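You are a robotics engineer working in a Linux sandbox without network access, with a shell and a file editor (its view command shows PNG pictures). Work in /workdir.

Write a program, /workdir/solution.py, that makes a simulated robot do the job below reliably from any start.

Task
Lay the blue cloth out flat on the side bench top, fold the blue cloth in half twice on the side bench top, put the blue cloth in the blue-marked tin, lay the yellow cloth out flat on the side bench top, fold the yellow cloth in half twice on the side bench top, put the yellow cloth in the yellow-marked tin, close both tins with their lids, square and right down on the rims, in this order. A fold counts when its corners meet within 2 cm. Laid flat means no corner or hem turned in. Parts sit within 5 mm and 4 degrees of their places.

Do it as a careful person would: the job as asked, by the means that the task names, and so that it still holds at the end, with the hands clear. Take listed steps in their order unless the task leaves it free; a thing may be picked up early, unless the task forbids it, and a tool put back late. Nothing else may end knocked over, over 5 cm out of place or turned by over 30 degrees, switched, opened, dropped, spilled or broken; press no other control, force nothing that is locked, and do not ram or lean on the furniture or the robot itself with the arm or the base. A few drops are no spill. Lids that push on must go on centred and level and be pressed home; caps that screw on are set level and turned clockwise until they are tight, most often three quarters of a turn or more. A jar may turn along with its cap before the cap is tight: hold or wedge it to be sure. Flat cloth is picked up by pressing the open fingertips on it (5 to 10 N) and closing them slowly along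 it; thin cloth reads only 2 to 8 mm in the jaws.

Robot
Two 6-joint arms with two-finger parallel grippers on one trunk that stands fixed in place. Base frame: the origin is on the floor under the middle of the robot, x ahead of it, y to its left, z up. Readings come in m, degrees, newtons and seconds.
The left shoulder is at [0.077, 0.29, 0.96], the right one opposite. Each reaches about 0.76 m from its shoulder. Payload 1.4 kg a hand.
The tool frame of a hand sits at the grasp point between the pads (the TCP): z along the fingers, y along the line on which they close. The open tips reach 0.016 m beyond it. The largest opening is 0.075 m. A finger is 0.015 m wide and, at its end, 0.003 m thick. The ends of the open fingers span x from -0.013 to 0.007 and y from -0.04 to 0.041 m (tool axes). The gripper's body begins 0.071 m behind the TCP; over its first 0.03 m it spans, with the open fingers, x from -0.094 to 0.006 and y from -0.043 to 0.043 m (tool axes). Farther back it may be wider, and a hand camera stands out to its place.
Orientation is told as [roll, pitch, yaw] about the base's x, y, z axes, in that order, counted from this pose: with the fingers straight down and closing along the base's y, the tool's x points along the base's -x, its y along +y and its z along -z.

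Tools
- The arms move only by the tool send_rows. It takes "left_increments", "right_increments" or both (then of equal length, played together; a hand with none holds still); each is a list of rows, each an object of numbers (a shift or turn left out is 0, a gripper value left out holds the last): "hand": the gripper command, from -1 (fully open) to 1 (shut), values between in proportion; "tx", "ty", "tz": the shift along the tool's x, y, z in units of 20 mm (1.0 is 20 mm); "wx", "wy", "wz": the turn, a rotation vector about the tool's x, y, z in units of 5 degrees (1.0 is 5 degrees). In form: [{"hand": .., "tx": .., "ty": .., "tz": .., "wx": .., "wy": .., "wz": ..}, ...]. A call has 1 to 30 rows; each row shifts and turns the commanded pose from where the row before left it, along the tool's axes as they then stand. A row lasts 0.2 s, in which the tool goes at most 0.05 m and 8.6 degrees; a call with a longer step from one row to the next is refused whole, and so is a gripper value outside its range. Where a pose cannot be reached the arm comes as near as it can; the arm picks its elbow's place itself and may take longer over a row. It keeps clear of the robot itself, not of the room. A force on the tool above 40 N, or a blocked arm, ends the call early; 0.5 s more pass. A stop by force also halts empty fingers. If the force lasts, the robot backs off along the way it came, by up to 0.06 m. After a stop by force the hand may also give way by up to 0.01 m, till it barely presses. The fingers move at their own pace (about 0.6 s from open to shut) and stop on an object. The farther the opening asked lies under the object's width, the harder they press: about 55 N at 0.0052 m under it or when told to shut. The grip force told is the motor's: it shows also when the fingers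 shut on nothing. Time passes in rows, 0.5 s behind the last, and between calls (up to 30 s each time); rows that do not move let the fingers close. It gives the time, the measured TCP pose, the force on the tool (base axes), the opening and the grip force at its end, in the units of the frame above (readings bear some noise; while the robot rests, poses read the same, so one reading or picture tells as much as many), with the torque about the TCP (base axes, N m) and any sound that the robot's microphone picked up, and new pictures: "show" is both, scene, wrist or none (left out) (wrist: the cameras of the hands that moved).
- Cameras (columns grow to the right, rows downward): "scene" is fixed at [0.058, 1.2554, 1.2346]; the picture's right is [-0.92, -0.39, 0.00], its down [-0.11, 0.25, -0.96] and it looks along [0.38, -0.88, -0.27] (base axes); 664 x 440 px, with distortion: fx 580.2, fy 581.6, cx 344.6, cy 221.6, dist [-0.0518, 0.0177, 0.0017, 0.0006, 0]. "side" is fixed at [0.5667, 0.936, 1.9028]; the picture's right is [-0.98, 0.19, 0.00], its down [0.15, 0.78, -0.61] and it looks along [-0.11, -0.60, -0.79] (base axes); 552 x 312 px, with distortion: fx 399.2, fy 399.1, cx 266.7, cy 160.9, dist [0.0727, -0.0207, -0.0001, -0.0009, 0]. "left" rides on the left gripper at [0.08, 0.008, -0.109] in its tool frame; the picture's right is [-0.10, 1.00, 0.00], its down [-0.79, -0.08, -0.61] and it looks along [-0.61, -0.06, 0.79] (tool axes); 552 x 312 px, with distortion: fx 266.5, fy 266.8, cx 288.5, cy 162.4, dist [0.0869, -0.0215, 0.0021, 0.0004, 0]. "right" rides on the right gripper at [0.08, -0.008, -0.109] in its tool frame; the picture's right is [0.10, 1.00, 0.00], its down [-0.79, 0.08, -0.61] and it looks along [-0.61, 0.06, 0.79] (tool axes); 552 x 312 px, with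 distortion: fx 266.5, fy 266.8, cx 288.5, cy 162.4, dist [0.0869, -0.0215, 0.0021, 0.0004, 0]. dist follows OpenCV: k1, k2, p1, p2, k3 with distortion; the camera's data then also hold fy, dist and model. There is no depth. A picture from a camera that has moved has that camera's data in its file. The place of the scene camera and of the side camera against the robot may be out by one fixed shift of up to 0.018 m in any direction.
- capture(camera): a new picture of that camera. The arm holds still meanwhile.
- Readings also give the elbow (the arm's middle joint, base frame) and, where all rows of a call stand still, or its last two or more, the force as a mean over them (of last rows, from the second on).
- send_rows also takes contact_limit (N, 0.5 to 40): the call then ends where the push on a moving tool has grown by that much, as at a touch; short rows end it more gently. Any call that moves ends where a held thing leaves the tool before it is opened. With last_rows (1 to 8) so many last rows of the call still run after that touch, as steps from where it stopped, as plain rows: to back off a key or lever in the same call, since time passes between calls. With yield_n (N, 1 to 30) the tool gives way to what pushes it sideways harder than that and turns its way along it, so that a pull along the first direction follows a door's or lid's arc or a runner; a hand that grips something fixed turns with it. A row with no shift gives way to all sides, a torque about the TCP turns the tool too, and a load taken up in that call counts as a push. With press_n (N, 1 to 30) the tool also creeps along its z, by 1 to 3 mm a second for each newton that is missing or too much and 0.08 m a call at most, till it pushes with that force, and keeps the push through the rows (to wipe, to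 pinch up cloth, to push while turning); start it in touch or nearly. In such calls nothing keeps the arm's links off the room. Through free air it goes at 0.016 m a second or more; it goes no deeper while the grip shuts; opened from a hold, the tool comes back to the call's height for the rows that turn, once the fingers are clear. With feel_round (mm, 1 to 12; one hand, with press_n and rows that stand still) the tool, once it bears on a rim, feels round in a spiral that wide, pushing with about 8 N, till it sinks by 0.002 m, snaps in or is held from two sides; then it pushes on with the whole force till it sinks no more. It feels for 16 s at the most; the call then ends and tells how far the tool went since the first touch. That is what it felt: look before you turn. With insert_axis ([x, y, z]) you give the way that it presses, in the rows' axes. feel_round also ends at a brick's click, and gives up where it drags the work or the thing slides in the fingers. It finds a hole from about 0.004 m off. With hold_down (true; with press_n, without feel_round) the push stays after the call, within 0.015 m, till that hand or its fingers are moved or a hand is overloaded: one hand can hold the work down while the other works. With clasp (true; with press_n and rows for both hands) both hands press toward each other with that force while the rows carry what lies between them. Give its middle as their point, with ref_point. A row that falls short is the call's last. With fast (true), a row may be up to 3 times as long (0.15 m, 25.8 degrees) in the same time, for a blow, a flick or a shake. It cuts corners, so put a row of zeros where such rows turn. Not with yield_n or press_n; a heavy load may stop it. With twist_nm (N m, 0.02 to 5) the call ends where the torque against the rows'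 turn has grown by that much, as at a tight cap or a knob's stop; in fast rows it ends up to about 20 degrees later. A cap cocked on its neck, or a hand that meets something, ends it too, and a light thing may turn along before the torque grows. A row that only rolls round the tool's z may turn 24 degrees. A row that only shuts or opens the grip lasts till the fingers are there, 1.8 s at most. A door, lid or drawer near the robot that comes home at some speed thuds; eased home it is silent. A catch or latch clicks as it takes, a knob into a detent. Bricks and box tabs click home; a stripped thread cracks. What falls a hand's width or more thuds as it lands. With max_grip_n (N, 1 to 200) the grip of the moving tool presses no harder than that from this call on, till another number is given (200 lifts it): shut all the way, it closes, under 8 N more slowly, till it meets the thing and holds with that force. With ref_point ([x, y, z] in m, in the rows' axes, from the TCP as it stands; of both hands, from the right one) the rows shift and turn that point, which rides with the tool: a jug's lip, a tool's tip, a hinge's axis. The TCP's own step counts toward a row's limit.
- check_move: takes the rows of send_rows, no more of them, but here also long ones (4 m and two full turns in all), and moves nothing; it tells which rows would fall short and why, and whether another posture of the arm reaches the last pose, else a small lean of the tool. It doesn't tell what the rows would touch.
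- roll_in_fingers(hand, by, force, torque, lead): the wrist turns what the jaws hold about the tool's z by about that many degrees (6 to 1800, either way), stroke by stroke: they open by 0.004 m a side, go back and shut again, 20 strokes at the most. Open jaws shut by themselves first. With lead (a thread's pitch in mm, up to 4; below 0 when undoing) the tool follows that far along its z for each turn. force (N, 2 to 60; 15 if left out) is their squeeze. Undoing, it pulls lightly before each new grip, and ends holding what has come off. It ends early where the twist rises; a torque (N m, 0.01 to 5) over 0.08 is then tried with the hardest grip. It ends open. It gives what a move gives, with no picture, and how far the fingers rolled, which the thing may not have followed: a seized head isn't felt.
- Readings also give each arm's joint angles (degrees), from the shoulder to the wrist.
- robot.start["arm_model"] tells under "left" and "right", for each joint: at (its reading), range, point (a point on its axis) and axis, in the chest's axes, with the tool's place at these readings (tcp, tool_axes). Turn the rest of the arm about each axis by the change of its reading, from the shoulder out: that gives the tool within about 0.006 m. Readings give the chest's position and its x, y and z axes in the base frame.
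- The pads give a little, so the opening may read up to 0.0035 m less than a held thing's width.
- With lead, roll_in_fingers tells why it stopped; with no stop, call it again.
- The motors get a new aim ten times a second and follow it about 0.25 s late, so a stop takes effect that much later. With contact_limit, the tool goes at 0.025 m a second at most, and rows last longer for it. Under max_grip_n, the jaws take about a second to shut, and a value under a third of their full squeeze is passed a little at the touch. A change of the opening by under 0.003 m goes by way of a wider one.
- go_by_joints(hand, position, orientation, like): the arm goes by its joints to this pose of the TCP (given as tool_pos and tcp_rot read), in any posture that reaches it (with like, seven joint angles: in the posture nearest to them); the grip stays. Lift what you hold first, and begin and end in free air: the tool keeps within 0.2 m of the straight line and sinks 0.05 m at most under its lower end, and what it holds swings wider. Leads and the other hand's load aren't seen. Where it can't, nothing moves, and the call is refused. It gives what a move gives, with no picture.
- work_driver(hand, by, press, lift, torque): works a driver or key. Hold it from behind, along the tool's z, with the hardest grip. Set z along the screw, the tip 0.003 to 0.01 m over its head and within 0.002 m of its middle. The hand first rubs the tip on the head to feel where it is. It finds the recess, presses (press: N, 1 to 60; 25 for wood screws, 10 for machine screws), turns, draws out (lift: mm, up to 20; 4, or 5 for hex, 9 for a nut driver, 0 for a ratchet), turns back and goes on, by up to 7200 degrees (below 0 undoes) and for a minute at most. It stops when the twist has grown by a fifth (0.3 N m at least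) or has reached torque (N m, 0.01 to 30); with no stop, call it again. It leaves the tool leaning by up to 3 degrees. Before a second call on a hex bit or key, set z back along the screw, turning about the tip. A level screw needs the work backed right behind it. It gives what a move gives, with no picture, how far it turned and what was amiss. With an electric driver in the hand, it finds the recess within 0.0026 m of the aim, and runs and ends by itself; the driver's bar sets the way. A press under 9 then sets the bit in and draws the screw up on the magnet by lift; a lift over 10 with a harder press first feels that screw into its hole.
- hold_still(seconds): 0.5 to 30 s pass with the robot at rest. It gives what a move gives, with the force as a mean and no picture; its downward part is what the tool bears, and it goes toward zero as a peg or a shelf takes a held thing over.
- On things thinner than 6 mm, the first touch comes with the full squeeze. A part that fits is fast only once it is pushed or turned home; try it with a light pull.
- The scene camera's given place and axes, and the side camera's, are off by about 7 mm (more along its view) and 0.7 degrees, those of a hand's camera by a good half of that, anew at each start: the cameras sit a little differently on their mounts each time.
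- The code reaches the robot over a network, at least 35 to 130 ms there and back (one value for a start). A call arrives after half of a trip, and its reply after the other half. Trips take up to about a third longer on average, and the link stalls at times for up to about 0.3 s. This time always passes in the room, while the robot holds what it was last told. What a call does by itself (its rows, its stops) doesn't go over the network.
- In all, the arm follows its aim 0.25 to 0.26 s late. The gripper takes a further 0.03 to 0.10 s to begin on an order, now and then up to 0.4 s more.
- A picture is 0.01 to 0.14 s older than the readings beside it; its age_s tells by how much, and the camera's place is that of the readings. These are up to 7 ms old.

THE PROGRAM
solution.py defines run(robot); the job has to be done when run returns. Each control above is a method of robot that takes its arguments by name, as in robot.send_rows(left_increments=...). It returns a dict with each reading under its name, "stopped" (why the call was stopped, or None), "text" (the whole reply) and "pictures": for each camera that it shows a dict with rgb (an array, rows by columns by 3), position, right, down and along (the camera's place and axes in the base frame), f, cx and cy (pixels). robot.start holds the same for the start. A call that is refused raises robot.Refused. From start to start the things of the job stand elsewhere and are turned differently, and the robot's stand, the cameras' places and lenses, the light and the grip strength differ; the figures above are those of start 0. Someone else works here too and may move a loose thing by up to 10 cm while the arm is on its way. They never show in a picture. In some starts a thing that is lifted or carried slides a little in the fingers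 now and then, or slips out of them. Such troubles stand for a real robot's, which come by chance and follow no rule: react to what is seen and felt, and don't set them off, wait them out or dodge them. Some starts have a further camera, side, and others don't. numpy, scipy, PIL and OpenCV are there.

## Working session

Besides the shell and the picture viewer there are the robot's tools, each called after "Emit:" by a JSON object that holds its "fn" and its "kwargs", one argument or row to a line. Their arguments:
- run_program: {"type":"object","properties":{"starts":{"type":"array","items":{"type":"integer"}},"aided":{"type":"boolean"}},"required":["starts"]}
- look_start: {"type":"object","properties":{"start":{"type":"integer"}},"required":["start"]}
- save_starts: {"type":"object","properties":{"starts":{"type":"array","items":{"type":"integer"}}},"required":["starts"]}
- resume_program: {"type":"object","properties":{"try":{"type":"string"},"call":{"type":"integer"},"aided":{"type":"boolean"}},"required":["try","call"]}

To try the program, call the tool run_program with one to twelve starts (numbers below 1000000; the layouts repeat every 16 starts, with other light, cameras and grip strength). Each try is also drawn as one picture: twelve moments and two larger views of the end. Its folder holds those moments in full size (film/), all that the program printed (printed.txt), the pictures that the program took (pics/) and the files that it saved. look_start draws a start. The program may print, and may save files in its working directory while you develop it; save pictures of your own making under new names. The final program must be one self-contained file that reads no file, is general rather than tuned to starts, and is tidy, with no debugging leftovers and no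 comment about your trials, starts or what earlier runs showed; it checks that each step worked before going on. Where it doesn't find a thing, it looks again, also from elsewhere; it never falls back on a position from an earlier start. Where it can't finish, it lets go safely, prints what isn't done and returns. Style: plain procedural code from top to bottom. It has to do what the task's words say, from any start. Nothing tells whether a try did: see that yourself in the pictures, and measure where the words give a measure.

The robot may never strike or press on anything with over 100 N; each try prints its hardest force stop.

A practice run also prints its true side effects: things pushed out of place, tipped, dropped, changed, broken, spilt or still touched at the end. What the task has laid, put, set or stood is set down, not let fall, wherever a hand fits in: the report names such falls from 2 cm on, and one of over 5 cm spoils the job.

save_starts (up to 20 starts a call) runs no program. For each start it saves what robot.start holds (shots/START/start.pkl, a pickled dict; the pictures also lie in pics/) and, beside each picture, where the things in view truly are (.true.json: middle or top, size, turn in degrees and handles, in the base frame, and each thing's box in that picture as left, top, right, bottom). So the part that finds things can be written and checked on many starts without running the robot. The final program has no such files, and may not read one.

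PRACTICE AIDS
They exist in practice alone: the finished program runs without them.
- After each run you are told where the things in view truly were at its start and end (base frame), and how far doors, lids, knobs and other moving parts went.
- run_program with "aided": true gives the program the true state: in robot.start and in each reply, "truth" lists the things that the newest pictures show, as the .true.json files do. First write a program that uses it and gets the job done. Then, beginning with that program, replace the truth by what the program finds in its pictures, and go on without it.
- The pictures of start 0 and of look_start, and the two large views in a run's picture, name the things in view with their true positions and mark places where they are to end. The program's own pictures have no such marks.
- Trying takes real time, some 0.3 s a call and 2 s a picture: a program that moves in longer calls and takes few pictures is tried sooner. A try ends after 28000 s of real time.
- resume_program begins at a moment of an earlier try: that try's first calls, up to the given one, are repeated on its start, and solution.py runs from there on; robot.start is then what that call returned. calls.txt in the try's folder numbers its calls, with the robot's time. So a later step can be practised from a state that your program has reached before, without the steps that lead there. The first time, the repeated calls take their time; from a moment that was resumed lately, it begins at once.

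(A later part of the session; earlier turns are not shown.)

```bash
cd /workdir/dev; ./O 089 64 65 66 67 68 70 71 72 73 74 76 78 | sed -E 's/ NOTE tilt [-0-9.]+//g; s/ NOTE track [^]]*\] [^]]*\]//g; s/ NOTE brushed [-0-9.,]+ F [-0-9,]*/ br/g; s/ a\[[^]]*\]//g; s/ at \[[-0-9,]*\]//; s/ \[[-0-9,]*\]\+/ /g; s/ fill / /g; s/E corner/C/g; s/ [lr][12]\.[0-9]//g; s/ P[-+]\/[0-9]+//g'
```

```text
== 64 |80 S29 L |138 S65 L
183 S94 z[6 1 1 1] w20 g[1 3 4 4] str str
225 S99 z[4 1 1 1] w0 g[0 2 3 2]
   fold1 pairs 10 [10,1,-1] 6 [-4,-3,-4] |266 S50 E 1 [125 245] 0.96 C s1.00 d1 r13 C s1.00 d6 r836 L |314 S47 |341 S42 r0.0 L |402 S73 L
446 S94 z[6 1 1 1] w48 g[26 5 11 3] comb0 br
492 S81 z[2 1 1 1] w53 g[7 11 15 4] L
536 S94 z[4 1 4 1] w25 g[10 4 8 4] comb0 br 
581 S96 z[3 2 5 1] w8 g[2 2 5 5] str str
623 S97 z[3 2 4 1] w2 g[3 1 2 1] l6.8
660 S83 z[3 2 5 1] E 1 [208 244] 0.96 w39 g[2 3 5 4] str str
698 S99 z[3 2 4 1] w2 g[1 2 2 3]
   fold1 pairs 10 [9,-4,0] 6 [5,-4,0] |745 S51 E 1 [122 252] 0.97 C s1.00 d3 r14 C s1.00 d3 r14 l3.2 LB 0 264
   drawn all 21 [[-2,8,3],[4,3,1],[0,-7,17],[-1,-5,17]] |807 S28 E 2 [123 124] 0.99 C s0.96 d9 r14 LB 0 264
   stowed all 22 [[-3,-11,5],[2,9,6],[1,1,23],[-1,1,23]] in tin? 0 [True, True, True] not done: folding and putting away the yellow cloth; closing the tins
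== 65 |83 S31 L |126 S70 r0.0 L
188 S87 z[1 1 1 9] w39 g[5 8 2 7] no stance str
215 S92 z[1 1 2 10] w36 g[5 9 2 5] L
262 S93 z[1 2 4 9] w20 g[7 5 1 6] str str CUTR CUTR
310 S99 z[2 2 1 9] w-1 g[3 3 1 1]
   fold1 pairs 11 [0,-2,11] 7 [-4,-6,0] |352 S50 E 1 [122 249] 0.98 C s1.00 d0 r20 C s1.00 d2 r24 LB 0 264
   drawn all 22 [[-3,3,1],[2,-15,10],[3,6,5],[-2,5,5]] |414 S27 E 2 [125 127] 0.96 C s1.00 d23 r28 |441 S28 E 2 [124 126] 0.97 C s1.00 d19 r20 E 1 [124 126] 0.97 l7.0 |473 S60 L
524 S96 z[1 3 6 11] w9 g[3 6 0 1] str str
566 S100 z[1 3 5 8] w-1 g[1 7 1 2] str
593 S100 z[1 4 5 8] w-3 g[0 8 1 1] str
620 S100 z[1 4 5 8] w2 g[2 9 1 1]
   fold1 pairs 5 [2,1,-4] 8 [7,1,-4] |665 S52 E 1 [126 251] 0.98 C s1.00 d3 r20 C s1.00 d7 r20 LB 0 264
   drawn all 36 [[1,17,5],[-5,0,3],[-3,-2,1],[6,-16,19]] |727 S27 E 2 [122 136] 0.91 E 1 [122 136] 0.91 l0.0 |783 S31 L
835 S89 z[1 1 1 14] w54 g[16 20 8 16] comb3 br not done: folding and putting away the blue cloth; folding and putting away the yellow cloth; closing the tins
== 66 |80 S42 L
129 S87 z[2 1 1 3] w33 g[1 4 3 1] str str
168 S100 z[2 1 1 3] w-3 g[1 6 1 1] str
193 S100 z[2 1 1 3] w-1 g[1 5 0 1]
   fold1 pairs 5 [-4,2,2] 15 [-15,-2,0] |236 S50 E 1 [121 251] 0.97 C s1.00 d3 r11 C s1.00 d2 r14 l3.4 LB 0 264
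   drawn all 17 [[-4,0,1],[7,-5,12],[1,1,3],[-4,4,2]] |299 S27 E 2 [123 125] 0.98 C s0.99 d13 r15 |326 S27 E 2 [123 125] 0.98 C s1.00 d12 r14 r9.6 LB 264 0 laid back all 18 at [338,137] [[-5,-1,1],[-3,-4,15],[2,2,1],[6,3,1]] top 22 0.26 |387 S26 E 2 [123 125] 0.95 C s1.00 d3 r13 r6.5 LB 0 264
   stowed all 22 [[-1,0,5],[-3,-5,23],[-3,2,5],[7,2,5]] in tin? 0 [True, True, True] |455 S31 |492 S37 L |542 S47 L
597 S92 z[1 1 6 2] w22 g[6 9 0 1] no stance str
624 S93 z[1 1 7 2] w19 g[5 7 1 0] no stance l0.0 L
683 S92 z[1 1 5 3] w24 g[5 7 2 0] str str
727 S97 z[1 1 5 4] w-1 g[1 2 1 2]
   fold1 pairs 6 [-6,1,0] 8 [0,5,6] |771 S50 E 1 [126 248] 0.97 C s1.00 d2 r15 C s1.00 d7 r569 r0.2 L not done: folding and putting away the yellow cloth; closing the tins
== 67 |80 S36 L |132 S78 w64 g[15 16 4 15] comb3 br
175 S86 z[1 1 15 1] w39 g[7 20 0 5] comb1 br 
221 S96 z[1 1 1 1] w8 g[8 1 1 1] str str
262 S100 z[1 1 1 1] w-2 g[4 0 0 1]
   fold1 pairs 13 [-6,-11,0] 30 [27,-13,0] |306 S53 E 1 [133 254] 0.90 L |356 S47 l0.0 L
413 S93 z[1 4 1 1] w31 g[11 7 12 2] comb2 br
453 S93 z[1 5 1 1] w14 g[0 6 4 3] str str
494 S95 z[1 5 1 1] w4 g[0 5 5 4]
   fold1 pairs 27 [-15,-22,0] 35 [27,-22,0] |535 S52 E 1 [132 258] 0.89 |562 S60 r0.0 L
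620 S94 z[1 1 -5 1] w40 g[16 26 4 1] comb1 br
664 S93 z[1 1 1 1] w24 g[8 1 3 6] str str
705 S99 z[1 1 1 1] w2 g[4 1 2 2]
   fold1 pairs 13 [-10,-8,2] 28 [25,-12,0] |747 S52 E 1 [130 251] 0.93 l0.0 L not done: folding and putting away the blue cloth; folding and putting away the yellow cloth; closing the tins
== 68 |83 S30 r3.2 L |140 S64 r0.0 L
198 S95 z[1 1 4 0] w22 g[4 5 8 14] comb3 br
239 S95 z[1 1 3 1] w26 g[4 6 7 11] comb3 br
282 S96 z[1 1 3 1] w24 g[4 8 6 11] str str
324 S99 z[1 1 3 1] w6 g[1 6 4 6] l0.0
366 S84 z[1 1 3 1] E 1 [211 246] 0.94 w53 g[4 7 5 7] L
411 S87 z[1 1 1 1] w33 g[6 6 4 2] str str
454 S99 z[1 1 1 1] w6 g[3 7 5 3]
   fold1 pairs 11 [-3,-11,0] 16 [10,-11,-5] |502 S52 E 1 [120 251] 0.97 C s1.00 d8 r20 C s1.00 d1 r17 |519 S52 E 2 [119 252] 0.97 E 1 [119 252] 0.97 C s1.00 d8 r21 C s1.00 d14 r20 |536 S52 E 2 [119 252] 0.97 E 1 [119 252] 0.97 C s1.00 d8 r18 C s1.00 d3 r15 |553 S52 E 2 [120 252] 0.97 E 1 [120 252] 0.97 C s1.00 d9 r18 C s1.00 d2 r46 r0.6
601 S80 z[13 1 6 1] w74 g[9 9 9 11] l3.0 L
643 S83 z[12 1 1 1] w64 g[10 11 6 3] L
688 S92 z[1 1 3 1] w40 g[8 6 15 4] str str
734 S94 z[1 1 2 1] w32 g[5 6 9 8] comb2 br
779 S96 z[2 1 2 1] w15 g[6 5 1 4] str str
818 S100 z[3 1 2 1] w0 g[2 3 1 1]
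   fold1 pairs 8 [7,-1,-4] 7 [6,-3,0] not done: folding and putting away the blue cloth; folding and putting away the yellow cloth; closing the tins
== 70 |80 S31 r0.0 L |143 S75 w78 g[36 20 2 14] L
192 S92 z[1 1 4 2] w39 g[3 2 11 7] str str
231 S97 z[3 1 2 2] w10 g[4 3 6 3] str
257 S99 z[1 1 2 2] w-2 g[2 1 4 3]
   fold1 pairs 4 [-1,4,1] 3 [-1,3,0] |300 S52 E 1 [126 251] 0.97 C s1.00 d3 r16 C s1.00 d5 r18 l3.5 LB 0 264
   drawn all 13 [[-1,-4,12],[2,0,10],[-1,4,2],[-1,0,1]] |362 S27 E 2 [124 128] 0.97 C s1.00 d10 r16 r3.8 LB 3 253
   stowed all 13 [[-1,-4,16],[4,1,16],[-3,3,5],[-1,-1,5]] in tin? 0 [True, True, True] |430 S21 |462 S30 L |514 S47 r0.0 L
573 S85 z[1 1 9 1] w71 g[5 12 2 13] L
617 S94 z[1 1 7 1] w16 g[4 3 4 11] str str
659 S98 z[4 1 4 1] w0 g[3 2 2 1]
   fold1 pairs 5 [1,-4,-2] 8 [2,-8,-2] |705 S51 E 1 [123 251] 0.99 C s1.00 d3 r19 C s1.00 d8 r26 l3.0 LB 0 264
   drawn all 18 [[-1,7,5],[5,-3,14],[-1,-6,17],[-3,1,1]] |767 S27 E 2 [127 128] 0.96 C s0.98 d12 r18 r3.2 LB 0 264
   stowed all 22 [[7,8,5],[-2,1,15],[-6,-3,18],[1,-5,5]] in tin? 0 [True, True, True] ISws ISws ISws ISws ISws ISws ISws ISws ISws ISws ISws ISws ISws ISws ISws ISws lid corners [5.5 5 4.3 5.1] not done: closing the yellow-marked tin
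== 71 |80 S30 L |128 S69 L
175 S93 z[2 1 8 1] w22 g[17 8 2 3] comb0 br
221 S97 z[2 1 1 1] w7 g[6 5 3 1] str str
261 S99 z[1 1 1 1] w-1 g[1 1 2 0]
   fold1 pairs 5 [-3,3,2] 1 [1,-1,0] |302 S51 E 1 [123 248] 0.98 C s1.00 d1 r16 C s1.00 d5 r16 l3.1 LB 0 264
   drawn all 17 [[-2,-5,14],[0,-3,17],[0,6,2],[1,3,1]] |364 S27 E 2 [123 124] 0.97 C s1.00 d11 r14 LB 0 264
   stowed all 21 [[-2,-5,23],[0,-3,24],[0,5,10],[3,4,5]] in tin? 0 [True, True, True] |431 S37 |458 S44 l3.0 L |513 S55 l8.3 L
559 S92 z[1 1 1 5] w17 g[3 5 4 8] str str
601 S95 z[1 1 1 4] w5 g[2 4 3 4]
   fold1 pairs 5 [-1,4,-3] 13 [12,-6,0] |641 S51 E 1 [123 252] 0.96 C s1.00 d5 r16 C s1.00 d3 r14 l6.6 LB 0 264
   drawn all 12 [[-2,2,6],[4,-4,11],[-2,3,2],[0,0,3]] |701 S27 E 2 [123 125] 0.98 C s1.00 d7 r19 LB 0 264
   stowed all 19 [[-2,2,34],[-3,-3,27],[-4,1,15],[10,1,21]] in tin? 0 [True, True, True] lid corners [2.2 0.3 0.3 2.5] lid corners [2.5 1.1 1.3 3.3] all steps done
== 72 |80 S30 l5.9 L |131 S39 l3.0 r3.6 L |179 S45 L |222 S50 |248 S37 r0.0 r3.0 L |318 S41 L |369 S49 L |417 S50 L |463 S51 |493 S31 L |539 S76 l0.0 L |601 S68 CUTR |647 S64 L |691 S76 L
737 S86 z[1 1 17 2] w58 g[9 14 8 8] comb1 br  not done: folding and putting away the blue cloth; folding and putting away the yellow cloth; closing the tins
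== 73 |80 S33 L |126 S71 L
172 S94 z[1 1 1 6] w25 g[0 18 3 5] comb1 br 
215 S97 z[1 1 1 8] w3 g[5 2 3 2] str str
252 S100 z[1 1 1 8] w-4 g[2 1 3 2]
   fold1 pairs 7 [-7,0,0] 3 [-3,1,0] |294 S52 E 1 [126 250] 0.96 C s1.00 d4 r13 C s1.00 d1 r16 l3.1 LB 0 259
   drawn all 14 [[1,-4,14],[0,1,13],[-1,2,2],[1,1,1]] |358 S27 E 2 [124 125] 0.98 C s0.99 d9 r14 LB 0 264
   stowed all 10 [[2,-1,12],[1,3,12],[-2,2,7],[-2,-4,5]] in tin? 0 [True, True, True] |425 S38 l8.4 |454 S35 l7.8 L |499 S38 |528 S49 L
580 S88 z[2 1 1 1] w54 g[2 9 25 24] comb3 br
622 S95 z[3 1 1 1] w10 g[0 4 3 7] str str
661 S97 z[3 1 1 1] w2 g[1 1 1 3] str
691 S98 z[2 1 1 1] w0 g[1 2 1 3]
   fold1 pairs 8 [5,-6,0] 20 [20,-4,1] |733 S51 E 1 [128 259] 0.94 L |782 S49 r0.0 r0.0 L not done: folding and putting away the yellow cloth; closing the tins
== 74 |80 S28 l0.0 L
143 S84 z[1 1 13 1] w69 g[34 18 1 5] comb3 br 
186 S97 z[1 1 1 1] w6 g[5 9 0 4] str str
227 S100 z[1 1 1 1] w-3 g[2 5 1 1]
   fold1 pairs 3 [-3,-1,0] 10 [-10,-3,0] |269 S51 E 1 [122 248] 0.98 C s1.00 d0 r20 C s1.00 d3 r23 l3.0 LB 0 264
   drawn all 27 [[3,7,1],[-4,-17,10],[0,5,5],[1,5,1]] |331 S27 E 2 [126 126] 0.95 C s1.00 d23 r25 |358 S28 E 2 [131 137] 0.89 E 1 [131 137] 0.89 |391 S32 r0.0 L |450 S49 L
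499 S81 z[1 1 1 1] w69 g[6 5 15 2] comb3 br
542 S92 z[1 1 8 1] w28 g[2 6 11 8] comb2 br
584 S95 z[1 1 9 1] w19 g[8 1 5 11] str str
623 S93 z[1 1 7 1] w19 g[2 0 3 16] str str
660 S95 z[1 1 6 1] w18 g[4 1 4 15] L
704 S91 z[1 1 8 4] w42 g[4 3 25 14] comb3 br
747 S80 z[1 1 7 3] w66 g[1 6 14 15] comb3 br 
790 S96 z[1 1 8 4] w12 g[1 3 10 9] str str not done: folding and putting away the blue cloth; folding and putting away the yellow cloth; closing the tins
== 76 |83 S44 L
136 S91 z[1 1 1 1] w40 g[1 16 3 8] comb1 br
180 S98 z[1 1 1 1] w5 g[7 1 5 0] str str
217 S99 z[1 1 1 1] w3 g[4 0 4 0]
   fold1 pairs 9 [-8,4,1] 9 [-3,8,0] |258 S51 E 1 [124 251] 0.97 C s1.00 d2 r13 C s1.00 d8 r18 l3.3 LB 0 264
   drawn all 10 [[-1,-3,9],[-1,1,6],[-2,4,2],[4,-1,1]] |319 S27 E 2 [123 124] 0.99 C s1.00 d6 r17 r3.3 LB 0 264
   stowed all 25 [[1,-2,30],[4,2,28],[-2,0,6],[-2,0,5]] in tin? 0 [True, True, True] |391 S34 |424 S44 L
467 S87 z[27 1 2 1] w57 g[4 30 12 7] comb1 br
512 S95 z[5 1 2 13] w10 g[12 0 9 0] str str
546 S97 z[2 1 2 7] w2 g[6 1 5 0]
   fold1 pairs 11 [-11,-1,0] 7 [-1,-2,7] |590 S52 E 1 [124 253] 0.98 C s1.00 d2 r15 C s1.00 d6 r17 l3.3 LB 0 264
   drawn all 17 [[-4,-8,5],[6,1,4],[-4,0,5],[1,8,8]] |650 S26 E 2 [126 128] 0.97 C s1.00 d15 r17 |677 S27 E 2 [127 129] 0.96 C s1.00 d12 r17 LB 0 264 laid back all 10 at [331,122] [[0,-1,8],[4,-2,3],[-2,-2,4],[-2,5,7]] top 13 0.26 |736 S26 E 2 [124 125] 0.98 C s1.00 d5 r15 r7.4 LB 0 264
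   stowed all 17 [[-6,-8,10],[6,4,7],[4,3,7],[-4,2,11]] in tin? 0 [True, True, True] lid corners [4.3 3.8 4.1 4.4] lid corners [2.9 2.5 3.2 3.4] all steps done
== 78 |83 S32 L |133 S40 r6.3 L |185 S45 l6.5 L |224 S42 l0.8 L |271 S68 L
319 S88 z[3 1 4 6] w22 g[8 1 0 2] str str
362 S97 z[3 1 7 5] w-1 g[1 0 0 2]
   fold1 pairs 20 [-19,-7,2] 14 [5,-12,-6] |405 S50 E 1 [121 250] 0.96 C s1.00 d18 r21 L |453 S49 |480 S38 r8.0 L |530 S45 l7.7 L
576 S83 z[1 19 13 1] w58 g[16 6 18 16] comb3 br
618 S95 z[1 19 7 1] w34 g[15 4 10 4] comb2 br
661 S94 z[1 18 7 5] w26 g[3 9 1 6] str str CUTR CUTR CUTR
711 S98 z[1 13 5 9] w5 g[2 8 1 5]
   fold1 pairs 10 [0,-5,9] 11 [-11,-1,2] |755 S49 E 1 [124 250] 0.97 C s1.00 d0 r15 C s1.00 d3 r17 l6.5 LB 0 264
   drawn all 21 [[-3,4,1],[9,-9,13],[-5,2,10],[-1,3,9]] |817 S27 E 2 [123 124] 0.98 C s0.56 d3 r70 not done: folding and putting away the blue cloth; folding and putting away the yellow cloth; closing the tins
```

```bash
cd /workdir/runs; for r in 088 089; do for d in ${r}_start*; do echo "== $d"; grep -E "\] (off|smoothed|smooth |in all|fold2|stowed)" $d/log.txt | sed -E 's/^\[([0-9]+) [0-9]+s [0-9]+r\]/\1/; s/ at \[[-0-9,]*\]//; s/ top.*//; s/ T [-0-9.]+//; s/gap [0-9.]+ //' | grep -v -E "fold2|stowed" | tr '\n' ';' | sed -E 's/;([0-9]+ (off|in all))/\n\1/g; s/;[0-9]+ /; /g'; echo; done; done 2>&1 | head -120; ls 088_start63 | head -30
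```

```text
== 088_start48
632 off all 36 [[3,3,5],[-6,9,1],[-4,6,1],[8,-18,21]]; smooth tilt 1.3 outer 3,2.7 inner 72,4.3 F 2,4
691 in all 40 [[-7,-4,42],[4,15,28],[7,12,25],[-3,-23,37]]
695 off all 39 [[-2,3,28],[1,8,5],[1,4,5],[0,-14,37]]; smooth tilt 1.8 outer 7,5.5 inner 78,7.7 F 2,9; smoothed all 21 [[1,2,8],[-3,4,5],[0,0,5],[2,-6,23]]; smooth tilt 1.3 outer 6,6.0 inner 76,7.6 F 1,8; smoothed all 21 [[2,2,8],[-3,4,5],[-2,-1,5],[3,-6,22]];
== 088_start50
483 off all 21 [[0,-7,19],[5,0,8],[-4,4,6],[-2,3,1]]; smooth tilt 0.6 outer 1,3.1 inner 70,3.8 F 3,5
543 in all 51 [[-10,-23,42],[1,-1,44],[-3,13,24],[11,10,9]]
547 off all 13 [[-2,-3,18],[5,0,8],[-2,4,7],[0,-2,5]]; smooth tilt 1.2 outer -0,6.5 inner 69,7.9 F 3,13; smoothed all 8 [[0,-2,12],[4,1,8],[-3,3,7],[-1,-3,5]]; smooth tilt 0.6 outer 1,6.8 inner 71,7.6 F 3,11; smoothed all 8 [[0,-2,11],[4,2,8],[-2,3,7],[-1,-3,5]]
816 off all 23 [[-1,8,1],[-2,5,1],[0,-7,18],[3,-7,17]]; smooth tilt 1.2 outer 1,1.5 inner 70,3.0 F 2,3;
== 088_start51
320 off all 38 [[15,16,5],[-3,0,1],[-6,-15,10],[-6,0,16]]; smooth tilt 0.9 outer 3,2.3 inner 72,3.4 F 2,4; smooth tilt 0.6 outer 0,1.5 inner 70,2.3 F 2,3; smooth tilt 1.1 outer 1,1.4 inner 70,2.8 F 2,3
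776 off all 23 [[-4,3,1],[-4,5,1],[3,-2,15],[4,-6,20]]; smooth tilt 0.6 outer 0,3.1 inner 71,3.8 F 2,4
834 in all 38 [[11,13,25],[2,-2,45],[-5,-5,50],[-9,-7,51]]
838 off all 23 [[9,-3,5],[0,1,14],[-5,2,21],[-5,1,23]]; smooth tilt 0.1 outer 2,9.2 inner 71,9.3 F 2,8; smoothed all 9 [[4,-2,5],[1,1,5],[-3,1,9],[-2,0,11]]; smooth tilt -0.3 outer 6,9.2 inner 76,8.8 F 2,9; smoothed all 8 [[3,-1,5],[0,2,5],[-2,0,10],[-2,-1,11]];
== 088_start52

== 088_start55
427 off all 28 [[-2,9,5],[3,5,1],[3,-14,18],[-3,0,15]]; smooth tilt 0.5 outer -2,0.1 inner 68,0.8 F 2,1
487 in all 34 [[-1,13,20],[6,9,15],[1,-15,38],[-7,-8,42]]
491 off all 29 [[-1,6,9],[7,5,5],[0,-9,29],[-6,-2,27]]; smooth tilt 2.8 outer 1,6.4 inner 71,9.8 F 3,13; smoothed all 15 [[-1,5,5],[6,2,5],[0,-5,16],[-5,-2,13]]; smooth tilt 1.6 outer -1,7.0 inner 69,8.9 F 2,13; smoothed all 12 [[-3,4,7],[3,2,5],[3,-4,14],[-3,-1,12]];
== 088_start57

== 088_start58
684 off all 36 [[0,8,12],[9,-21,17],[-5,9,1],[-4,4,1]]; smooth tilt 1.0 outer 4,4.8 inner 74,6.0 F 2,4; smooth tilt 0.8 outer 5,3.9 inner 74,4.9 F 4,6; smooth tilt 1.6 outer 7,3.0 inner 77,4.9 F 2,4;
== 088_start60
329 off all 27 [[1,-10,21],[0,-5,19],[-3,7,1],[3,8,1]]; smooth tilt 0.8 outer 1,0.8 inner 71,1.8 F 2,3
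389 in all 39 [[-10,-15,45],[8,-4,51],[2,13,30],[-1,7,15]]
393 off all 19 [[-4,-5,23],[4,3,23],[1,4,11],[-2,-2,5]]; smooth tilt 1.3 outer 0,6.9 inner 70,8.5 F 3,12; smoothed all 11 [[-2,-4,13],[3,2,14],[0,2,6],[-2,-1,5]]; smooth tilt 0.6 outer 2,7.0 inner 72,7.8 F 3,14; smoothed all 10 [[-1,-5,12],[4,3,13],[0,2,5],[-2,-1,5]];
== 088_start61
309 off all 30 [[-6,5,1],[3,-15,21],[9,6,8],[-6,3,5]]; smooth tilt 0.7 outer 0,2.4 inner 71,3.3 F 4,3; smooth tilt 0.7 outer 4,2.6 inner 74,3.5 F 3,3; smooth tilt 1.3 outer 4,1.9 inner 74,3.5 F 3,4
392 in all 39 [[1,6,17],[-5,-8,53],[-1,-9,53],[6,12,39]]
396 off all 23 [[2,0,7],[-3,-5,29],[2,1,29],[-1,4,14]]; smooth tilt 0.3 outer 3,6.6 inner 73,6.9 F 2,11; smoothed all 10 [[0,-1,5],[-1,-3,15],[4,3,10],[-3,2,7]]; smooth tilt -0.1 outer 0,6.8 inner 69,6.6 F 1,8; smoothed all 9 [[0,-1,5],[-1,-3,14],[4,4,11],[-3,1,7]];
== 088_start62
429 off all 30 [[3,-14,19],[-4,-5,18],[-1,10,2],[2,9,1]]; smooth tilt 0.9 outer 2,2.1 inner 72,3.2 F 1,4; smooth tilt 0.5 outer 6,2.9 inner 76,3.6 F 4,4; smooth tilt -2.4 outer 4,7.3 inner 74,4.4 F 3,7
537 in all 51 [[-10,-14,55],[-7,-13,58],[8,8,52],[9,20,23]]
541 off all 17 [[0,-3,18],[0,-1,19],[3,7,5],[-3,-2,5]]; smooth tilt 15.5 outer 9,7.9 inner 76,26.4 F 2,13; smoothed all 37 [[1,0,45],[0,2,43],[1,0,8],[-2,-1,8]]; smooth tilt 14.9 outer 10,7.7 inner 76,25.4 F 2,16; smoothed all 31 [[0,-6,73],[1,-5,73],[-4,9,46],[4,1,49]];
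== 088_start63
704 off all 27 [[-2,3,9],[4,-13,20],[0,4,1],[-3,6,4]]; smooth tilt 0.5 outer 0,2.2 inner 70,2.8 F 2,4
762 in all 37 [[2,-3,48],[5,-8,52],[0,0,19],[-7,11,22]]
766 off all 16 [[-3,2,17],[1,-2,28],[5,-4,13],[-2,4,14]]; smooth tilt 3.0 outer -1,6.8 inner 69,10.5 F 1,12; smoothed all 13 [[-3,1,5],[0,-1,16],[6,-3,5],[-2,2,5]]; smooth tilt 1.6 outer -2,6.8 inner 68,8.7 F 3,12; smoothed all 13 [[-4,1,8],[1,-1,18],[6,-2,6],[-3,2,7]];
== 088_start69

== 089_start64
774 off all 28 [[-3,12,3],[4,7,1],[0,-11,18],[-1,-7,17]]; smooth tilt 2.3 outer 2,1.9 inner 71,4.7 F 1,6; smoothed all 22 [[-3,8,2],[3,4,1],[0,-7,17],[-1,-5,17]]; smooth tilt 2.3 outer 3,2.2 inner 72,5.0 F 0,5; smoothed all 20 [[-3,8,3],[4,3,1],[0,-7,16],[-1,-5,17]]
838 in all 39 [[-1,18,15],[3,16,13],[-1,-19,26],[-2,-15,28]]
842 off all 42 [[-1,8,6],[8,15,5],[-2,-13,34],[-4,-11,33]]; smooth tilt 1.5 outer 0,6.8 inner 70,8.6 F -0,6; smoothed all 23 [[-4,-10,5],[2,8,6],[1,1,24],[0,2,24]]; smooth tilt 1.5 outer 2,7.5 inner 72,9.3 F 1,7; smoothed all 22 [[-3,-11,5],[2,9,6],[1,1,23],[-1,1,23]];
== 089_start65
379 off all 28 [[-5,6,1],[5,-16,16],[4,4,15],[-4,7,9]]; smooth tilt 1.2 outer -4,3.8 inner 66,5.3 F -1,3; smoothed all 27 [[-3,4,1],[4,-18,11],[3,8,4],[-3,6,5]]; smooth tilt 1.7 outer -1,4.5 inner 69,6.5 F 0,3; smoothed all 23 [[-3,4,1],[2,-16,10],[3,6,5],[-3,6,5]]; smooth tilt 2.0 outer 3,4.4 inner 72,6.9 F 0,5; smoothed all 20 [[-2,4,1],[1,-14,9],[4,5,5],[-2,5,5]]; smooth tilt 2.0 outer 1,4.7 inner 70,7.1 F 1,6; smoothed all 18 [[-2,3,1],[1,-12,9],[4,5,5],[-2,4,6]]
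694 off all 48 [[5,10,15],[-11,8,4],[-10,6,1],[17,-24,27]]; smooth tilt 2.1 outer 0,4.4 inner 70,6.9 F 1,4; smoothed all 42 [[0,17,7],[-7,3,3],[-5,1,1],[12,-21,19]]; smooth tilt 2.0 outer 3,4.6 inner 73,7.0 F 1,5; smoothed all 39 [[1,16,4],[-5,2,3],[-3,0,1],[8,-19,19]];
== 089_start66
265 off all 31 [[-6,4,1],[8,-14,19],[5,3,3],[-6,8,3]]; smooth tilt 1.6 outer -2,3.0 inner 68,5.0 F 0,5; smoothed all 19 [[-4,0,1],[8,-5,12],[1,1,3],[-5,5,2]]; smooth tilt 1.3 outer -1,3.2 inner 70,4.8 F -1,4; smoothed all 17 [[-5,0,1],[7,-5,12],[1,0,3],[-4,4,2]]; smooth tilt 0.9 outer -0,2.8 inner 69,3.9 F -0,7; smoothed all 17 [[-4,0,1],[7,-5,12],[1,1,3],[-4,4,3]]; smooth tilt 1.3 outer -4,3.0 inner 66,4.6 F 0,7; smoothed all 16 [[-3,0,1],[7,-5,12],[0,1,3],[-4,4,3]]; smooth tilt 1.2 outer -2,0.5 inner 68,2.0 F -2,6; smoothed all 14 [[-5,-2,1],[-2,-2,13],[2,1,1],[5,2,1]]; smooth tilt 1.4 outer -1,1.1 inner 69,2.8 F -2,4; smoothed all 18 [[-5,-1,1],[-3,-4,15],[2,2,1],[6,3,1]]
418 in all 45 [[-4,2,9],[-6,-10,52],[3,6,23],[6,2,17]]
422 off all 32 [[-2,-1,5],[-2,-3,35],[-2,3,13],[6,1,5]]; smooth tilt 0.8 outer -2,7.2 inner 68,8.3 F -1,4; smoothed all 19 [[-1,-2,5],[-3,-4,20],[-2,3,5],[7,3,5]]; smooth tilt 1.3 outer -0,6.8 inner 70,8.4 F -1,8; smoothed all 22 [[-1,0,5],[-3,-5,23],[-3,2,5],[7,2,5]];
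== 089_start67

== 089_start68

== 089_start70
329 off all 21 [[-1,-7,18],[2,0,12],[-1,6,2],[-1,2,1]]; smooth tilt 1.6 outer -0,4.6 inner 70,6.6 F -1,6; smoothed all 11 [[-1,-3,11],[3,0,10],[-1,4,2],[-1,0,1]]; smooth tilt 2.6 outer 5,4.8 inner 75,8.0 F -1,7; smoothed all 12 [[-1,-3,12],[2,0,10],[-1,4,2],[-1,0,1]]
393 in all 50 [[-13,-15,41],[2,-7,41],[8,12,5],[3,9,5]]
397 off all 22 [[-4,-5,24],[4,-1,25],[-1,5,5],[2,1,5]]; smooth tilt 1.1 outer 1,8.6 inner 71,9.9 F 1,9; smoothed all 13 [[-1,-3,15],[4,1,16],[-3,4,6],[0,-1,5]]; smooth tilt 1.8 outer 3,9.0 inner 73,11.2 F 2,11; smoothed all 13 [[-1,-4,16],[4,1,16],[-3,3,5],[-1,-1,5]]
734 off all 34 [[-3,13,5],[8,-5,20],[0,-15,24],[-5,7,1]]; smooth tilt 2.1 outer 3,4.6 inner 72,7.1 F 1,7; smoothed all 18 [[-2,7,6],[5,-3,15],[0,-6,18],[-3,1,1]]; smooth tilt 1.7 outer 1,5.0 inner 71,7.1 F -0,6; smoothed all 18 [[-2,7,5],[5,-3,14],[-1,-5,17],[-3,2,1]]
802 in all 33 [[6,14,26],[3,-7,44],[-9,-11,42],[1,3,21]]
806 off all 31 [[4,9,5],[1,0,29],[-7,-5,30],[2,-5,7]]; smooth tilt 0.4 outer -5,6.4 inner 65,7.0 F 1,9; smoothed all 25 [[11,6,5],[-2,2,12],[-9,-3,18],[0,-5,5]]; smooth tilt 1.0 outer -3,6.6 inner 67,7.8 F 2,10; smoothed all 22 [[7,8,5],[-2,1,15],[-6,-3,18],[1,-5,5]];
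== 089_start71
331 off all 30 [[0,-12,22],[-1,-7,19],[0,11,2],[1,8,1]]; smooth tilt 1.2 outer 0,1.2 inner 70,2.7 F 0,3; smoothed all 17 [[-2,-5,14],[0,-3,17],[0,6,2],[1,3,1]]; smooth tilt 1.4 outer 0,1.6 inner 70,3.4 F -1,2; smoothed all 17 [[-2,-5,14],[1,-3,17],[1,5,2],[1,2,1]]
394 in all 38 [[2,-18,34],[2,-8,40],[-1,19,27],[-3,8,19]]
398 off all 27 [[-5,-5,28],[-4,-4,28],[1,7,15],[7,3,5]]; smooth tilt 0.8 outer -2,7.3 inner 68,8.2 F 1,4; smoothed all 21 [[-3,-5,23],[-1,-4,23],[0,4,10],[4,4,5]]; smooth tilt 2.1 outer 3,7.8 inner 73,10.3 F 0,9; smoothed all 21 [[-2,-5,23],[0,-3,24],[0,5,10],[3,4,5]]
668 off all 23 [[-2,2,9],[6,-9,17],[-2,6,2],[-1,2,4]]; smooth tilt 1.1 outer -2,1.3 inner 67,2.6 F -1,3; smoothed all 12 [[-2,1,6],[4,-3,11],[-2,3,2],[0,0,3]]; smooth tilt 1.4 outer -0,1.6 inner 70,3.3 F -0,4; smoothed all 13 [[-2,1,6],[4,-4,12],[-2,3,2],[0,0,3]]
733 in all 19 [[1,2,59],[-6,-2,57],[3,0,40],[2,1,46]]
737 off all 15 [[-2,2,23],[-3,-8,21],[2,2,11],[2,4,12]]; smooth tilt 1.4 outer -1,2.9 inner 69,4.6 F 0,5; smoothed all 15 [[-1,2,23],[-2,-4,17],[-2,0,8],[5,1,18]]; smooth tilt 1.0 outer -3,3.5 inner 67,4.6 F -1,4; smoothed all 19 [[-2,2,34],[-3,-3,27],[-4,1,15],[10,1,21]];
== 089_start72

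== 089_start73
323 off all 22 [[1,-7,19],[-1,-4,18],[-2,6,2],[1,5,1]]; smooth tilt 1.9 outer -0,2.8 inner 70,5.1 F 1,5; smoothed all 16 [[0,-7,14],[0,2,13],[-2,3,2],[1,1,1]]; smooth tilt 2.4 outer 2,3.2 inner 72,6.1 F 0,6; smoothed all 14 [[1,-4,14],[0,2,13],[-2,3,2],[1,0,1]]
388 in all 48 [[3,-12,55],[1,-1,44],[-4,4,20],[0,9,12]]
392 off all 19 [[2,-2,23],[0,2,16],[-1,2,5],[0,-2,5]]; smooth tilt 1.2 outer -1,7.3 inner 69,8.7 F 0,6; smoothed all 9 [[2,0,13],[1,3,12],[-2,1,7],[-1,-4,5]]; smooth tilt 0.8 outer -1,7.4 inner 70,8.4 F 0,6; smoothed all 10 [[2,-1,12],[1,3,12],[-2,2,7],[-2,-4,5]];
== 089_start74
298 off all 28 [[0,8,1],[0,-15,15],[2,1,6],[-2,6,1]]; smooth tilt 1.9 outer 3,2.6 inner 73,4.9 F 0,6; smoothed all 25 [[3,7,1],[-2,-16,8],[0,5,4],[0,5,1]]; smooth tilt 1.6 outer 1,3.7 inner 71,5.6 F 0,5; smoothed all 26 [[2,7,1],[-3,-16,9],[0,4,5],[0,4,1]]; smooth tilt 1.8 outer -2,2.9 inner 68,5.2 F 0,7; smoothed all 41 [[5,10,1],[-9,-28,7],[2,9,2],[3,8,1]]; smooth tilt 2.0 outer 4,3.6 inner 74,6.1 F 0,6; smoothed all 40 [[5,10,1],[-9,-27,8],[2,9,3],[3,8,1]];
== 089_start76
285 off all 23 [[-2,-10,19],[1,4,5],[-3,6,2],[3,1,1]]; smooth tilt 1.1 outer -4,1.7 inner 66,3.0 F -0,4; smoothed all 9 [[-1,-3,8],[-1,0,4],[-2,3,2],[4,-1,1]]; smooth tilt 1.7 outer 1,1.8 inner 71,3.9 F 1,4; smoothed all 10 [[-2,-3,9],[-1,0,6],[-2,3,2],[4,-1,1]]
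352 in all 28 [[-4,-16,35],[7,-1,49],[-2,10,33],[0,6,23]]
356 off all 32 [[-5,-9,35],[2,2,30],[3,8,14],[1,0,5]]; smooth tilt 0.7 outer -1,8.0 inner 68,8.9 F 0,6; smoothed all 18 [[-2,-5,21],[2,0,14],[1,4,6],[-2,0,5]]; smooth tilt 1.3 outer 2,8.0 inner 72,9.6 F 1,8; smoothed all 25 [[1,-2,30],[4,2,28],[-2,0,6],[-2,0,5]]
617 off all 15 [[2,-7,14],[3,1,4],[-7,0,5],[1,5,17]]; smooth tilt 1.4 outer -1,1.6 inner 68,3.3 F 0,4; smoothed all 15 [[-2,-7,6],[6,0,4],[-4,-1,4],[1,8,8]]; smooth tilt 1.4 outer -1,1.6 inner 69,3.3 F -0,3; smoothed all 17 [[-3,-8,6],[6,0,3],[-4,-1,5],[1,8,9]]; smooth tilt 1.4 outer -1,1.6 inner 69,3.3 F -0,5; smoothed all 14 [[-4,-6,5],[6,0,4],[-4,-1,4],[1,7,8]]; smooth tilt 1.1 outer -2,1.5 inner 68,2.9 F -0,5; smoothed all 17 [[-4,-8,5],[6,1,4],[-3,-1,5],[1,8,9]]; smooth tilt 1.3 outer -2,4.0 inner 68,5.6 F -2,5; smoothed all 9 [[1,-3,9],[3,-1,4],[-3,-1,4],[-1,6,7]]; smooth tilt 1.2 outer -2,4.6 inner 68,6.0 F -1,6; smoothed all 10 [[0,-1,8],[4,-2,3],[-2,-2,4],[-2,5,7]]
768 in all 38 [[-8,-14,30],[10,20,29],[6,5,42],[-8,-11,37]]
772 off all 19 [[-6,-7,17],[8,6,14],[5,5,15],[-6,-4,15]]; smooth tilt 1.7 outer 1,5.1 inner 71,7.2 F 0,6; smoothed all 13 [[-4,-6,12],[5,4,8],[3,3,8],[-4,-1,11]]; smooth tilt 1.2 outer -2,5.9 inner 68,7.3 F -1,5; smoothed all 17 [[-6,-8,10],[6,4,7],[4,3,7],[-4,2,11]];
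== 089_start78
783 off all 31 [[-4,7,1],[13,-15,14],[-6,3,11],[-2,4,10]]; smooth tilt 1.7 outer -0,2.5 inner 69,4.5 F -0,4; smoothed all 21 [[-3,5,1],[11,-7,12],[-6,1,11],[-1,2,10]]; smooth tilt 1.2 outer -1,3.0 inner 69,4.5 F 1,3; smoothed all 22 [[-3,4,1],[10,-9,13],[-5,2,10],[-1,2,9]]; smooth tilt 1.2 outer -2,2.6 inner 69,4.1 F 1,3; smoothed all 20 [[-3,4,1],[9,-8,12],[-5,2,10],[-1,2,9]]; smooth tilt 1.9 outer 0,2.8 inner 70,5.1 F -0,4; smoothed all 20 [[-3,3,1],[9,-8,13],[-5,2,9],[-2,2,9]];
calls.txt
data.pkl
film
film.png
log.txt
mark_132.pkl
mark_180.pkl
mark_220.pkl
mark_265.pkl
mark_292.pkl
mark_320.pkl
mark_365.pkl
mark_416.pkl
mark_458.pkl
mark_504.pkl
mark_549.pkl
mark_593.pkl
mark_634.pkl
mark_675.pkl
mark_730.pkl
mark_786.pkl
mark_799.pkl
mark_80.pkl
pics
printed.txt
solution.py
```

```bash
cd /workdir/dev; cat p7_lids.py; grep -n -A14 "in tin?" ../runs/089_start70/log.txt | tail -16 | cut -c1-200
```

```text
# ---------------------------------------------------------------- seeing tins and lids

LID, LID_TOP, SKIRT = 0.177, 0.01, 0.008
KNOB = 0.026  # height of the knob's head over the lid's lower edge
RIM, TIN_PITCH = 0.17, 0.182


def edge_map(views, points):
    """How much paler each point is than its surroundings, as a mean over the views."""
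    total, count = 0, 0
    for view in views:
        clear = shrunk(sample(view, ~grown(ARMS[view["hand"]]["fingers"], 7), points) > 0.99, 3).astype(np.float32)
        pale = sample(view, np.log(view["rgb"][..., 2] + 10.0), points) * clear
        total += np.clip(pale - cv2.GaussianBlur(pale, (0, 0), 4) / (cv2.GaussianBlur(clear, (0, 0), 4) + 1e-3), -0.25, 0.25) * clear
        count += clear
    return total / np.maximum(count, 1)


def square_sides(yaw, side, offsets, outs):
    """Points (out, side, point, xy) along the sides of a row of squares, moved outward by each of outs."""
    ticks = np.arange(-0.42, 0.421, 0.02)[:, None] * side
    return np.array([[np.vstack([toward(way) * (side / 2 + out) + toward(way + np.pi / 2) * ticks + toward(yaw) * offset
                                 for offset in offsets]) for way in yaw + np.arange(4) * np.pi / 2] for out in outs])


def fit_squares(views, middle, yaws, reach, height, side, offsets=(0.0,)):
    """Middle, yaw and the four sides' contrasts of a row of pale squares at this height, within reach of a place."""
    extent, found = 0.75 * side + max(offsets), []
    points = grid(middle, extent + reach, 0.002, height)
    edges, half = edge_map(views, points), int(extent / 0.002)
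    for yaw in yaws:
        pattern = np.zeros((2 * half + 1, 2 * half + 1), np.float32)
        for band, sign in zip(square_sides(yaw, side, offsets, (-0.002, 0.002)), (1, -1)):
            np.add.at(pattern, tuple(np.round(band.reshape(-1, 2) / 0.002).astype(int).T + half), sign)
        _, contrast, _, (column, row) = cv2.minMaxLoc(cv2.matchTemplate(edges, pattern, cv2.TM_CCORR))
        found.append((contrast, yaw, points[row + half, column + half, :2]))
    _, rough, middle = max(found, key=lambda fit: fit[0])
    points, outs, found = grid(middle, extent + 0.01, MAP_STEP, height), np.arange(-0.0065, 0.0066, 0.0005), []
    edges = edge_map(views, points)
    for yaw in rough + np.arange(-2, 2.1, 0.25) * DEG:
        cells = (middle + square_sides(yaw, side, offsets, outs) - points[0, 0, :2]) / MAP_STEP
        profile = ndimage.map_coordinates(edges, np.moveaxis(cells, -1, 0), order=1).mean(2)
        steps = profile[:-6] - profile[6:]
        out, weight = outs[steps.argmax(0) + 3], np.clip(steps.max(0) - 0.05, 1e-6, 0.1)
        shift = ((out * weight)[:2] - (out * weight)[2:]) / (weight[:2] + weight[2:])
        found.append((middle + turn(yaw * UP)[:2, :2] @ shift, yaw, steps.max(0)))
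    return max(found, key=lambda fit: fit[2].sum())


def find_knobs(view):
    """Pixels of the heads of the black knobs that stand on something grey."""
    bright, clear = view["rgb"].max(2), ~grown(ARMS[view["hand"]]["fingers"], 7)
    dark = bright < 0.45 * cv2.morphologyEx(bright, cv2.MORPH_CLOSE, box(61))
    grey = ~dark & ~tint(view, "blue") & (view["rgb"][..., 2] > 0.66 * bright)
    pixels = []
    for blob in blobs(closed(dark, 3) & clear, 80):
        depth = cv2.distanceTransform(np.pad(blob, 1).astype(np.uint8), cv2.DIST_L2, 5)[1:-1, 1:-1]
        pixel = np.argwhere(depth > 0.8 * depth.max()).mean(0)[::-1]
        head = above(on_level(view, pixel, KNOB)[0], KNOB)
        size = depth.max() / view["f"] * ((head - view["place"]) @ view["axes"][:, 2])
        ring = np.array([[above(spot, LID_TOP) for spot in around(head, radius)] for radius in (0.04, 0.05, 0.06)])
        if 0.008 < size < 0.02 and sample(view, grey & clear, ring).mean() > max(0.8 * sample(view, clear & ~blob, ring).mean(), 0.35):
            pixels.append(pixel)
    return pixels


def find_lids(views):
    """Middle, yaw and height over the bench of each lid whose knob shows in two of the views."""
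    lids, bases = [], np.arange(-0.012, 0.07, 0.002)
    tracks = [np.vstack([on_level(view, pixel, base + KNOB) for base in bases]) for view in views for pixel in find_knobs(view)]
    for track in tracks:
        same = np.array([other for other in tracks if np.linalg.norm(other - track, axis=1).min() < 0.01])
        level = same.var(0).sum(1).argmin()
        knob, base = same[:, level].mean(0), bases[level] * (bases[level] > 0.011)
        if len(same) > 1 and STATE["near"] < knob[0] < STATE["far"] and all(distance(knob, lid[0]) > 0.06 for lid in lids):
            spot, yaw, contrasts = fit_squares(views, knob, np.arange(-45, 45, 2) * DEG, 0.012, base + LID_TOP, LID)
            print("lid", np.round(knob * 1e3), np.round((spot - knob) * 1e3, 1), "%.0f" % (bases[level] * 1e3), len(same), contrasts)  #DEV
            if np.sort(contrasts)[1] > (0.04 if base else 0.1):
                lids.append((knob if base else spot, yaw, base))
    return lids


def seek_lid(colour):
    """Look for the tin's lid where it was last, then all round the tins; the far tin gets the far lid."""
    middle, views = np.mean(list(STATE["tins"].values()), axis=0), []
    guess = STATE["lids"].get(colour, middle + [0.14 if colour == "yellow" else -0.1, -0.21])
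    for spot in [guess, guess] + [middle + shift for shift in ([0.1, -0.25], [-0.1, -0.25], [0, 0], [0, 0.22])]:
        views += views_of("right", np.vstack([around(spot, 0.13), around(spot, 0.04)]), 3)
        lids = [lid for lid in find_lids(views[-6:]) if all(distance(lid[0], STATE["tins"][other]) > 0.04 for other in STATE["closed"])
                and (distance(lid[0], guess) < 0.13 or spot is not guess)]
        if lids:
            return min(lids, key=lambda lid: distance(lid[0], guess))
    return None


def locate_tins():
    """Find the tins' rims anew, since the pair may have been moved; tell whether they were found."""
    for radius in (0.11, 0.2):
        a, b = (STATE["tins"][colour] for colour in COLOURS)
        views = views_of("right", np.vstack([around(a, radius), around(b, radius)]), 3)
        if views:
            middle, yaw, contrasts = fit_squares(views, (a + b) / 2, heading(b - a) + np.arange(-40, 41, 2) * DEG, 0.14,
                                                 TIN_HEIGHT, RIM, (-TIN_PITCH / 2, TIN_PITCH / 2))
            print("tins moved", np.round((middle - (a + b) / 2) * 1e3, 1), "%.1f" % (wrap(yaw - heading(b - a)) / DEG), contrasts)  #DEV
            if np.sort(contrasts)[1] > 0.1:
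                STATE["tins"] = {colour: middle + toward(yaw) * way * TIN_PITCH / 2 for colour, way in zip(COLOURS, (-1, 1))}
                return True
    return False


def tins_yaw():
    return wrap(heading(STATE["tins"]["yellow"] - STATE["tins"]["blue"]), np.pi / 2)


# ---------------------------------------------------------------- closing the tins

def composed(frame, pose):
    """A pose given within a frame, in the frame's own parent."""
    return frame[0] + frame[1] @ pose[0], frame[1] @ pose[1]


def inverse(pose):
    return -pose[1].T @ pose[0], pose[1].T


def lid_route(colour):
    """Poses of a lid that hooks its outer corner over the tin, is drawn against it and comes down level."""
    tin, yaw = STATE["tins"][colour], tins_yaw()
    outward = unit(unit(tin - STATE["tins"][COLOURS[colour == "blue"]]) - toward(yaw + np.pi / 2))
    return [(above(tin + outward * out, TIN_HEIGHT + up), turn(tilt * DEG * np.cross(UP, np.r_[outward, 0])) @ turn(yaw * UP))
            for out, up, tilt in ((0.014, 0.035, 0), (0.014, 0.016, 4), (0.014, 0.002, 4), (-0.014, 0.001, 4), (-0.014, -0.004, 2),
                                  (-0.01, -0.006, 0), (0, -0.006, 0), (-0.002, -SKIRT, 0))]


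def knob_grip(lid, goals):
    """The most upright pose of the right hand on the lid's knob, in the lid's frame, with which it reaches the goals too."""
    out = heading(lid[0] + goals[-1][0] - 2 * ARMS["right"]["base"]) - heading(lid[1][:, 0]) / 2
    options = []
    for lean in np.arange(0, 49, 2) * DEG:
        rotation = attitude(out, lean)
        grip = (KNOB + 0.005) * UP + rotation[:, 0] * 0.001, rotation
        options.append((min(leeway("right", composed(pose, grip)) for pose in [lid, (lid[0] + 0.07 * UP, lid[1])] + goals), grip))
        if options[-1][0] > 4 * DEG:
            break
    return max(options, key=lambda option: option[0])[1]


def holds_knob():
    return 0.008 < STATE["reply"]["right_finger_gap"] < 0.035


def take_lid(spot, yaw, base, goals):
    """Grip the lid by its knob and lift it above the tins; return the grip, or None."""
    lid = above(spot, base), turn(yaw * UP)
    grip = knob_grip(lid, goals)
    pose = composed(lid, grip)
    back = pose[0] - 0.035 * pose[1][:, 2] + 0.025 * UP
    if not (travel({"right": within_reach("right", (back + 0.03 * UP, pose[1]))}, gaps={"right": OPEN})
            and move({"right": (back, pose[1])}, rest=2)):
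        return None
    view = look("right")
    print("knob", [np.round((on_level(view, pixel, base + KNOB)[0] - spot) * 1e3, 1) for pixel in find_knobs(view)], "lean %.0f" % (np.arccos(-grip[1][2, 2] * 0.99999) / DEG), "leeway %.1f" % (leeway("right", pose) / DEG))  #DEV
    if all(distance(on_level(view, pixel, base + KNOB)[0], spot) > 0.012 for pixel in find_knobs(view)):
        print("the lid isn't where it was seen")  #DEV
        return None
    move({"right": pose}, stride=0.015, gaps={"right": 0.05}, rest=2)
    settle({"right": pose}, 0.0015)
    if not (play({"right": [aimed("right")] * 5}, gaps={"right": [0.042, 0.034, 0.028, 0.022, 0]}, rest=2) and holds_knob()):
        return None
    grip = composed(inverse(lid), measured("right"))
    lifted = move({"right": composed((above(spot, TIN_HEIGHT + 0.035), lid[1]), grip)}, stride=0.015)
    return grip if lifted and holds_knob() else None


def put_lid(grip, route):
    """Carry the held lid along the route and press it down at its end; tell whether it stayed in the fingers."""
    poses = [composed(lid, grip) for lid in route]
    if not (move({"right": poses[0]}, stride=0.02) and move({"right": poses[1]}, stride=0.006, rest=2) and holds_knob()):
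        return False
    settle({"right": poses[1]}, 0.002)
    path = [pose for a, b in zip(poses[1:], poses[2:]) for pose in straight(a, b, 5) + [b]]
    return play({"right": path + path[-1:] * 3}, push=[0] * len(path) + [3, 6], rest=2, free=False) and holds_knob()


def leave_lid():
    """Open the fingers and draw the hand back from the knob."""
    position, rotation = measured("right")
    play({"right": [(position, rotation)]}, gaps={"right": [0, 0, 0.026, 0.034, 0.05]}, rest=5)
    move({"right": within_reach("right", (position - 0.03 * rotation[:, 2] + 0.03 * UP, rotation))}, stride=0.015)


def press_lid_home(colour):
    """Press on the lid's four corners; tell whether they are level and right down."""
    heights, top = [], TIN_HEIGHT - SKIRT + LID_TOP
    spots = [STATE["tins"][colour] + 0.088 * toward(tins_yaw() + angle * DEG) for angle in (-135, -45, 45, 135)]
    farthest = max(spots, key=lambda spot: distance(spot, ARMS["right"]["base"]))
    rotation = within_reach("right", tip_pose(farthest, top, attitude(heading(np.mean(spots, axis=0) - ARMS["right"]["base"][:2]))))[1]
    for spot in spots:
        over, down = (within_reach("right", tip_pose(spot, top + up, rotation)) for up in (0.022, 0))
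        move({"right": over}, stride=0.025, gaps={"right": 0.01}, rest=1)
        play({"right": straight(over, down, 5)}, push=[0, 0, 0, 0, 0, 3, 6], rest=4, free=False)
        flex = 0.018 * distance(spot, ARMS["right"]["base"]) ** 2  # of the pressing arm, which its motors don't see
        heights.append(tip_of(measured("right"))[2] + flex - STATE["bench_z"] - top)
        move({"right": over}, stride=0.012)
    print("lid corners", np.round(np.array(heights) * 1e3, 1))  #DEV
    return np.ptp(heights) < 0.0037 and -0.006 < np.mean(heights) < 0.0068


def close_tin(colour):
    """Put the tin's lid on; a lid that doesn't come to sit right is laid on the bench and taken up anew."""
    for _ in range(16):
        lid = locate_tins() and seek_lid(colour)
        if not lid:
            return False
        spot, yaw, base = lid
        spare = np.mean(list(STATE["tins"].values()), axis=0) + [-0.06, 0.21]
        to_bench = [(above(spare, up), np.eye(3)) for up in (TIN_HEIGHT + 0.035, 0.03, 0.015, 0)]
        route = to_bench if base else lid_route(colour)
        grip = take_lid(spot, yaw, base, route)
        put = grip is not None and put_lid(grip, route)
        if grip is not None and not put and holds_knob():
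            rise(["right"], TIN_HEIGHT + 0.035 + KNOB)
            route, put = to_bench, put_lid(grip, to_bench)
        STATE["lids"][colour] = measured("right")[0][:2]
        if ARMS["right"]["gap"] == 0:
            leave_lid()
        if put and route is not to_bench and press_lid_home(colour):
            STATE["closed"].append(colour)
            return True
    return False
--
214:[825 1549s 3599r] in tin? 0 [True, True, True]
215-[826 1549s 3600r] final all 22 at [534,-257] [[7,8,5],[-2,1,15],[-6,-3,18],[1,-5,5]] top 23 0.27
216-[827 1550s 3601r] MARK tin 827
217-[827 1550s 3601r] 1550 s: the yellow cloth lies in its tin
218-[835 1562s 3614r] tins moved [ 1.3 -0.8] 0.0 [0.233 0.278 0.264 0.337]
219-[841 1574s 3625r] lid [ 659. -520.] [-0.7 -0.3] 2 3 [0.357 0.467 0.368 0.375]
220-[844 1579s 3631r] knob [] lean 48 leeway 4.5
221-[844 1579s 3631r] the lid isn't where it was seen
222-[851 1594s 3645r] tins moved [-1.  -0.5] -0.3 [0.39  0.311 0.389 0.269]
223-[857 1605s 3656r] lid [ 664. -522.] [-5.   1.8] -6 3 [0.308 0.289 0.43  0.345]
224-[860 1610s 3660r] knob [] lean 48 leeway 4.5
225-[860 1610s 3660r] the lid isn't where it was seen
226-[867 1623s 3674r] tins moved [0. 1.] 0.3 [0.31  0.384 0.215 0.407]
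227-[873 1635s 3687r] lid [ 658. -519.] [ 1.1 -0.2] 4 3 [0.386 0.475 0.41  0.427]
228-[876 1640s 3690r] knob [] lean 48 leeway 4.5
```

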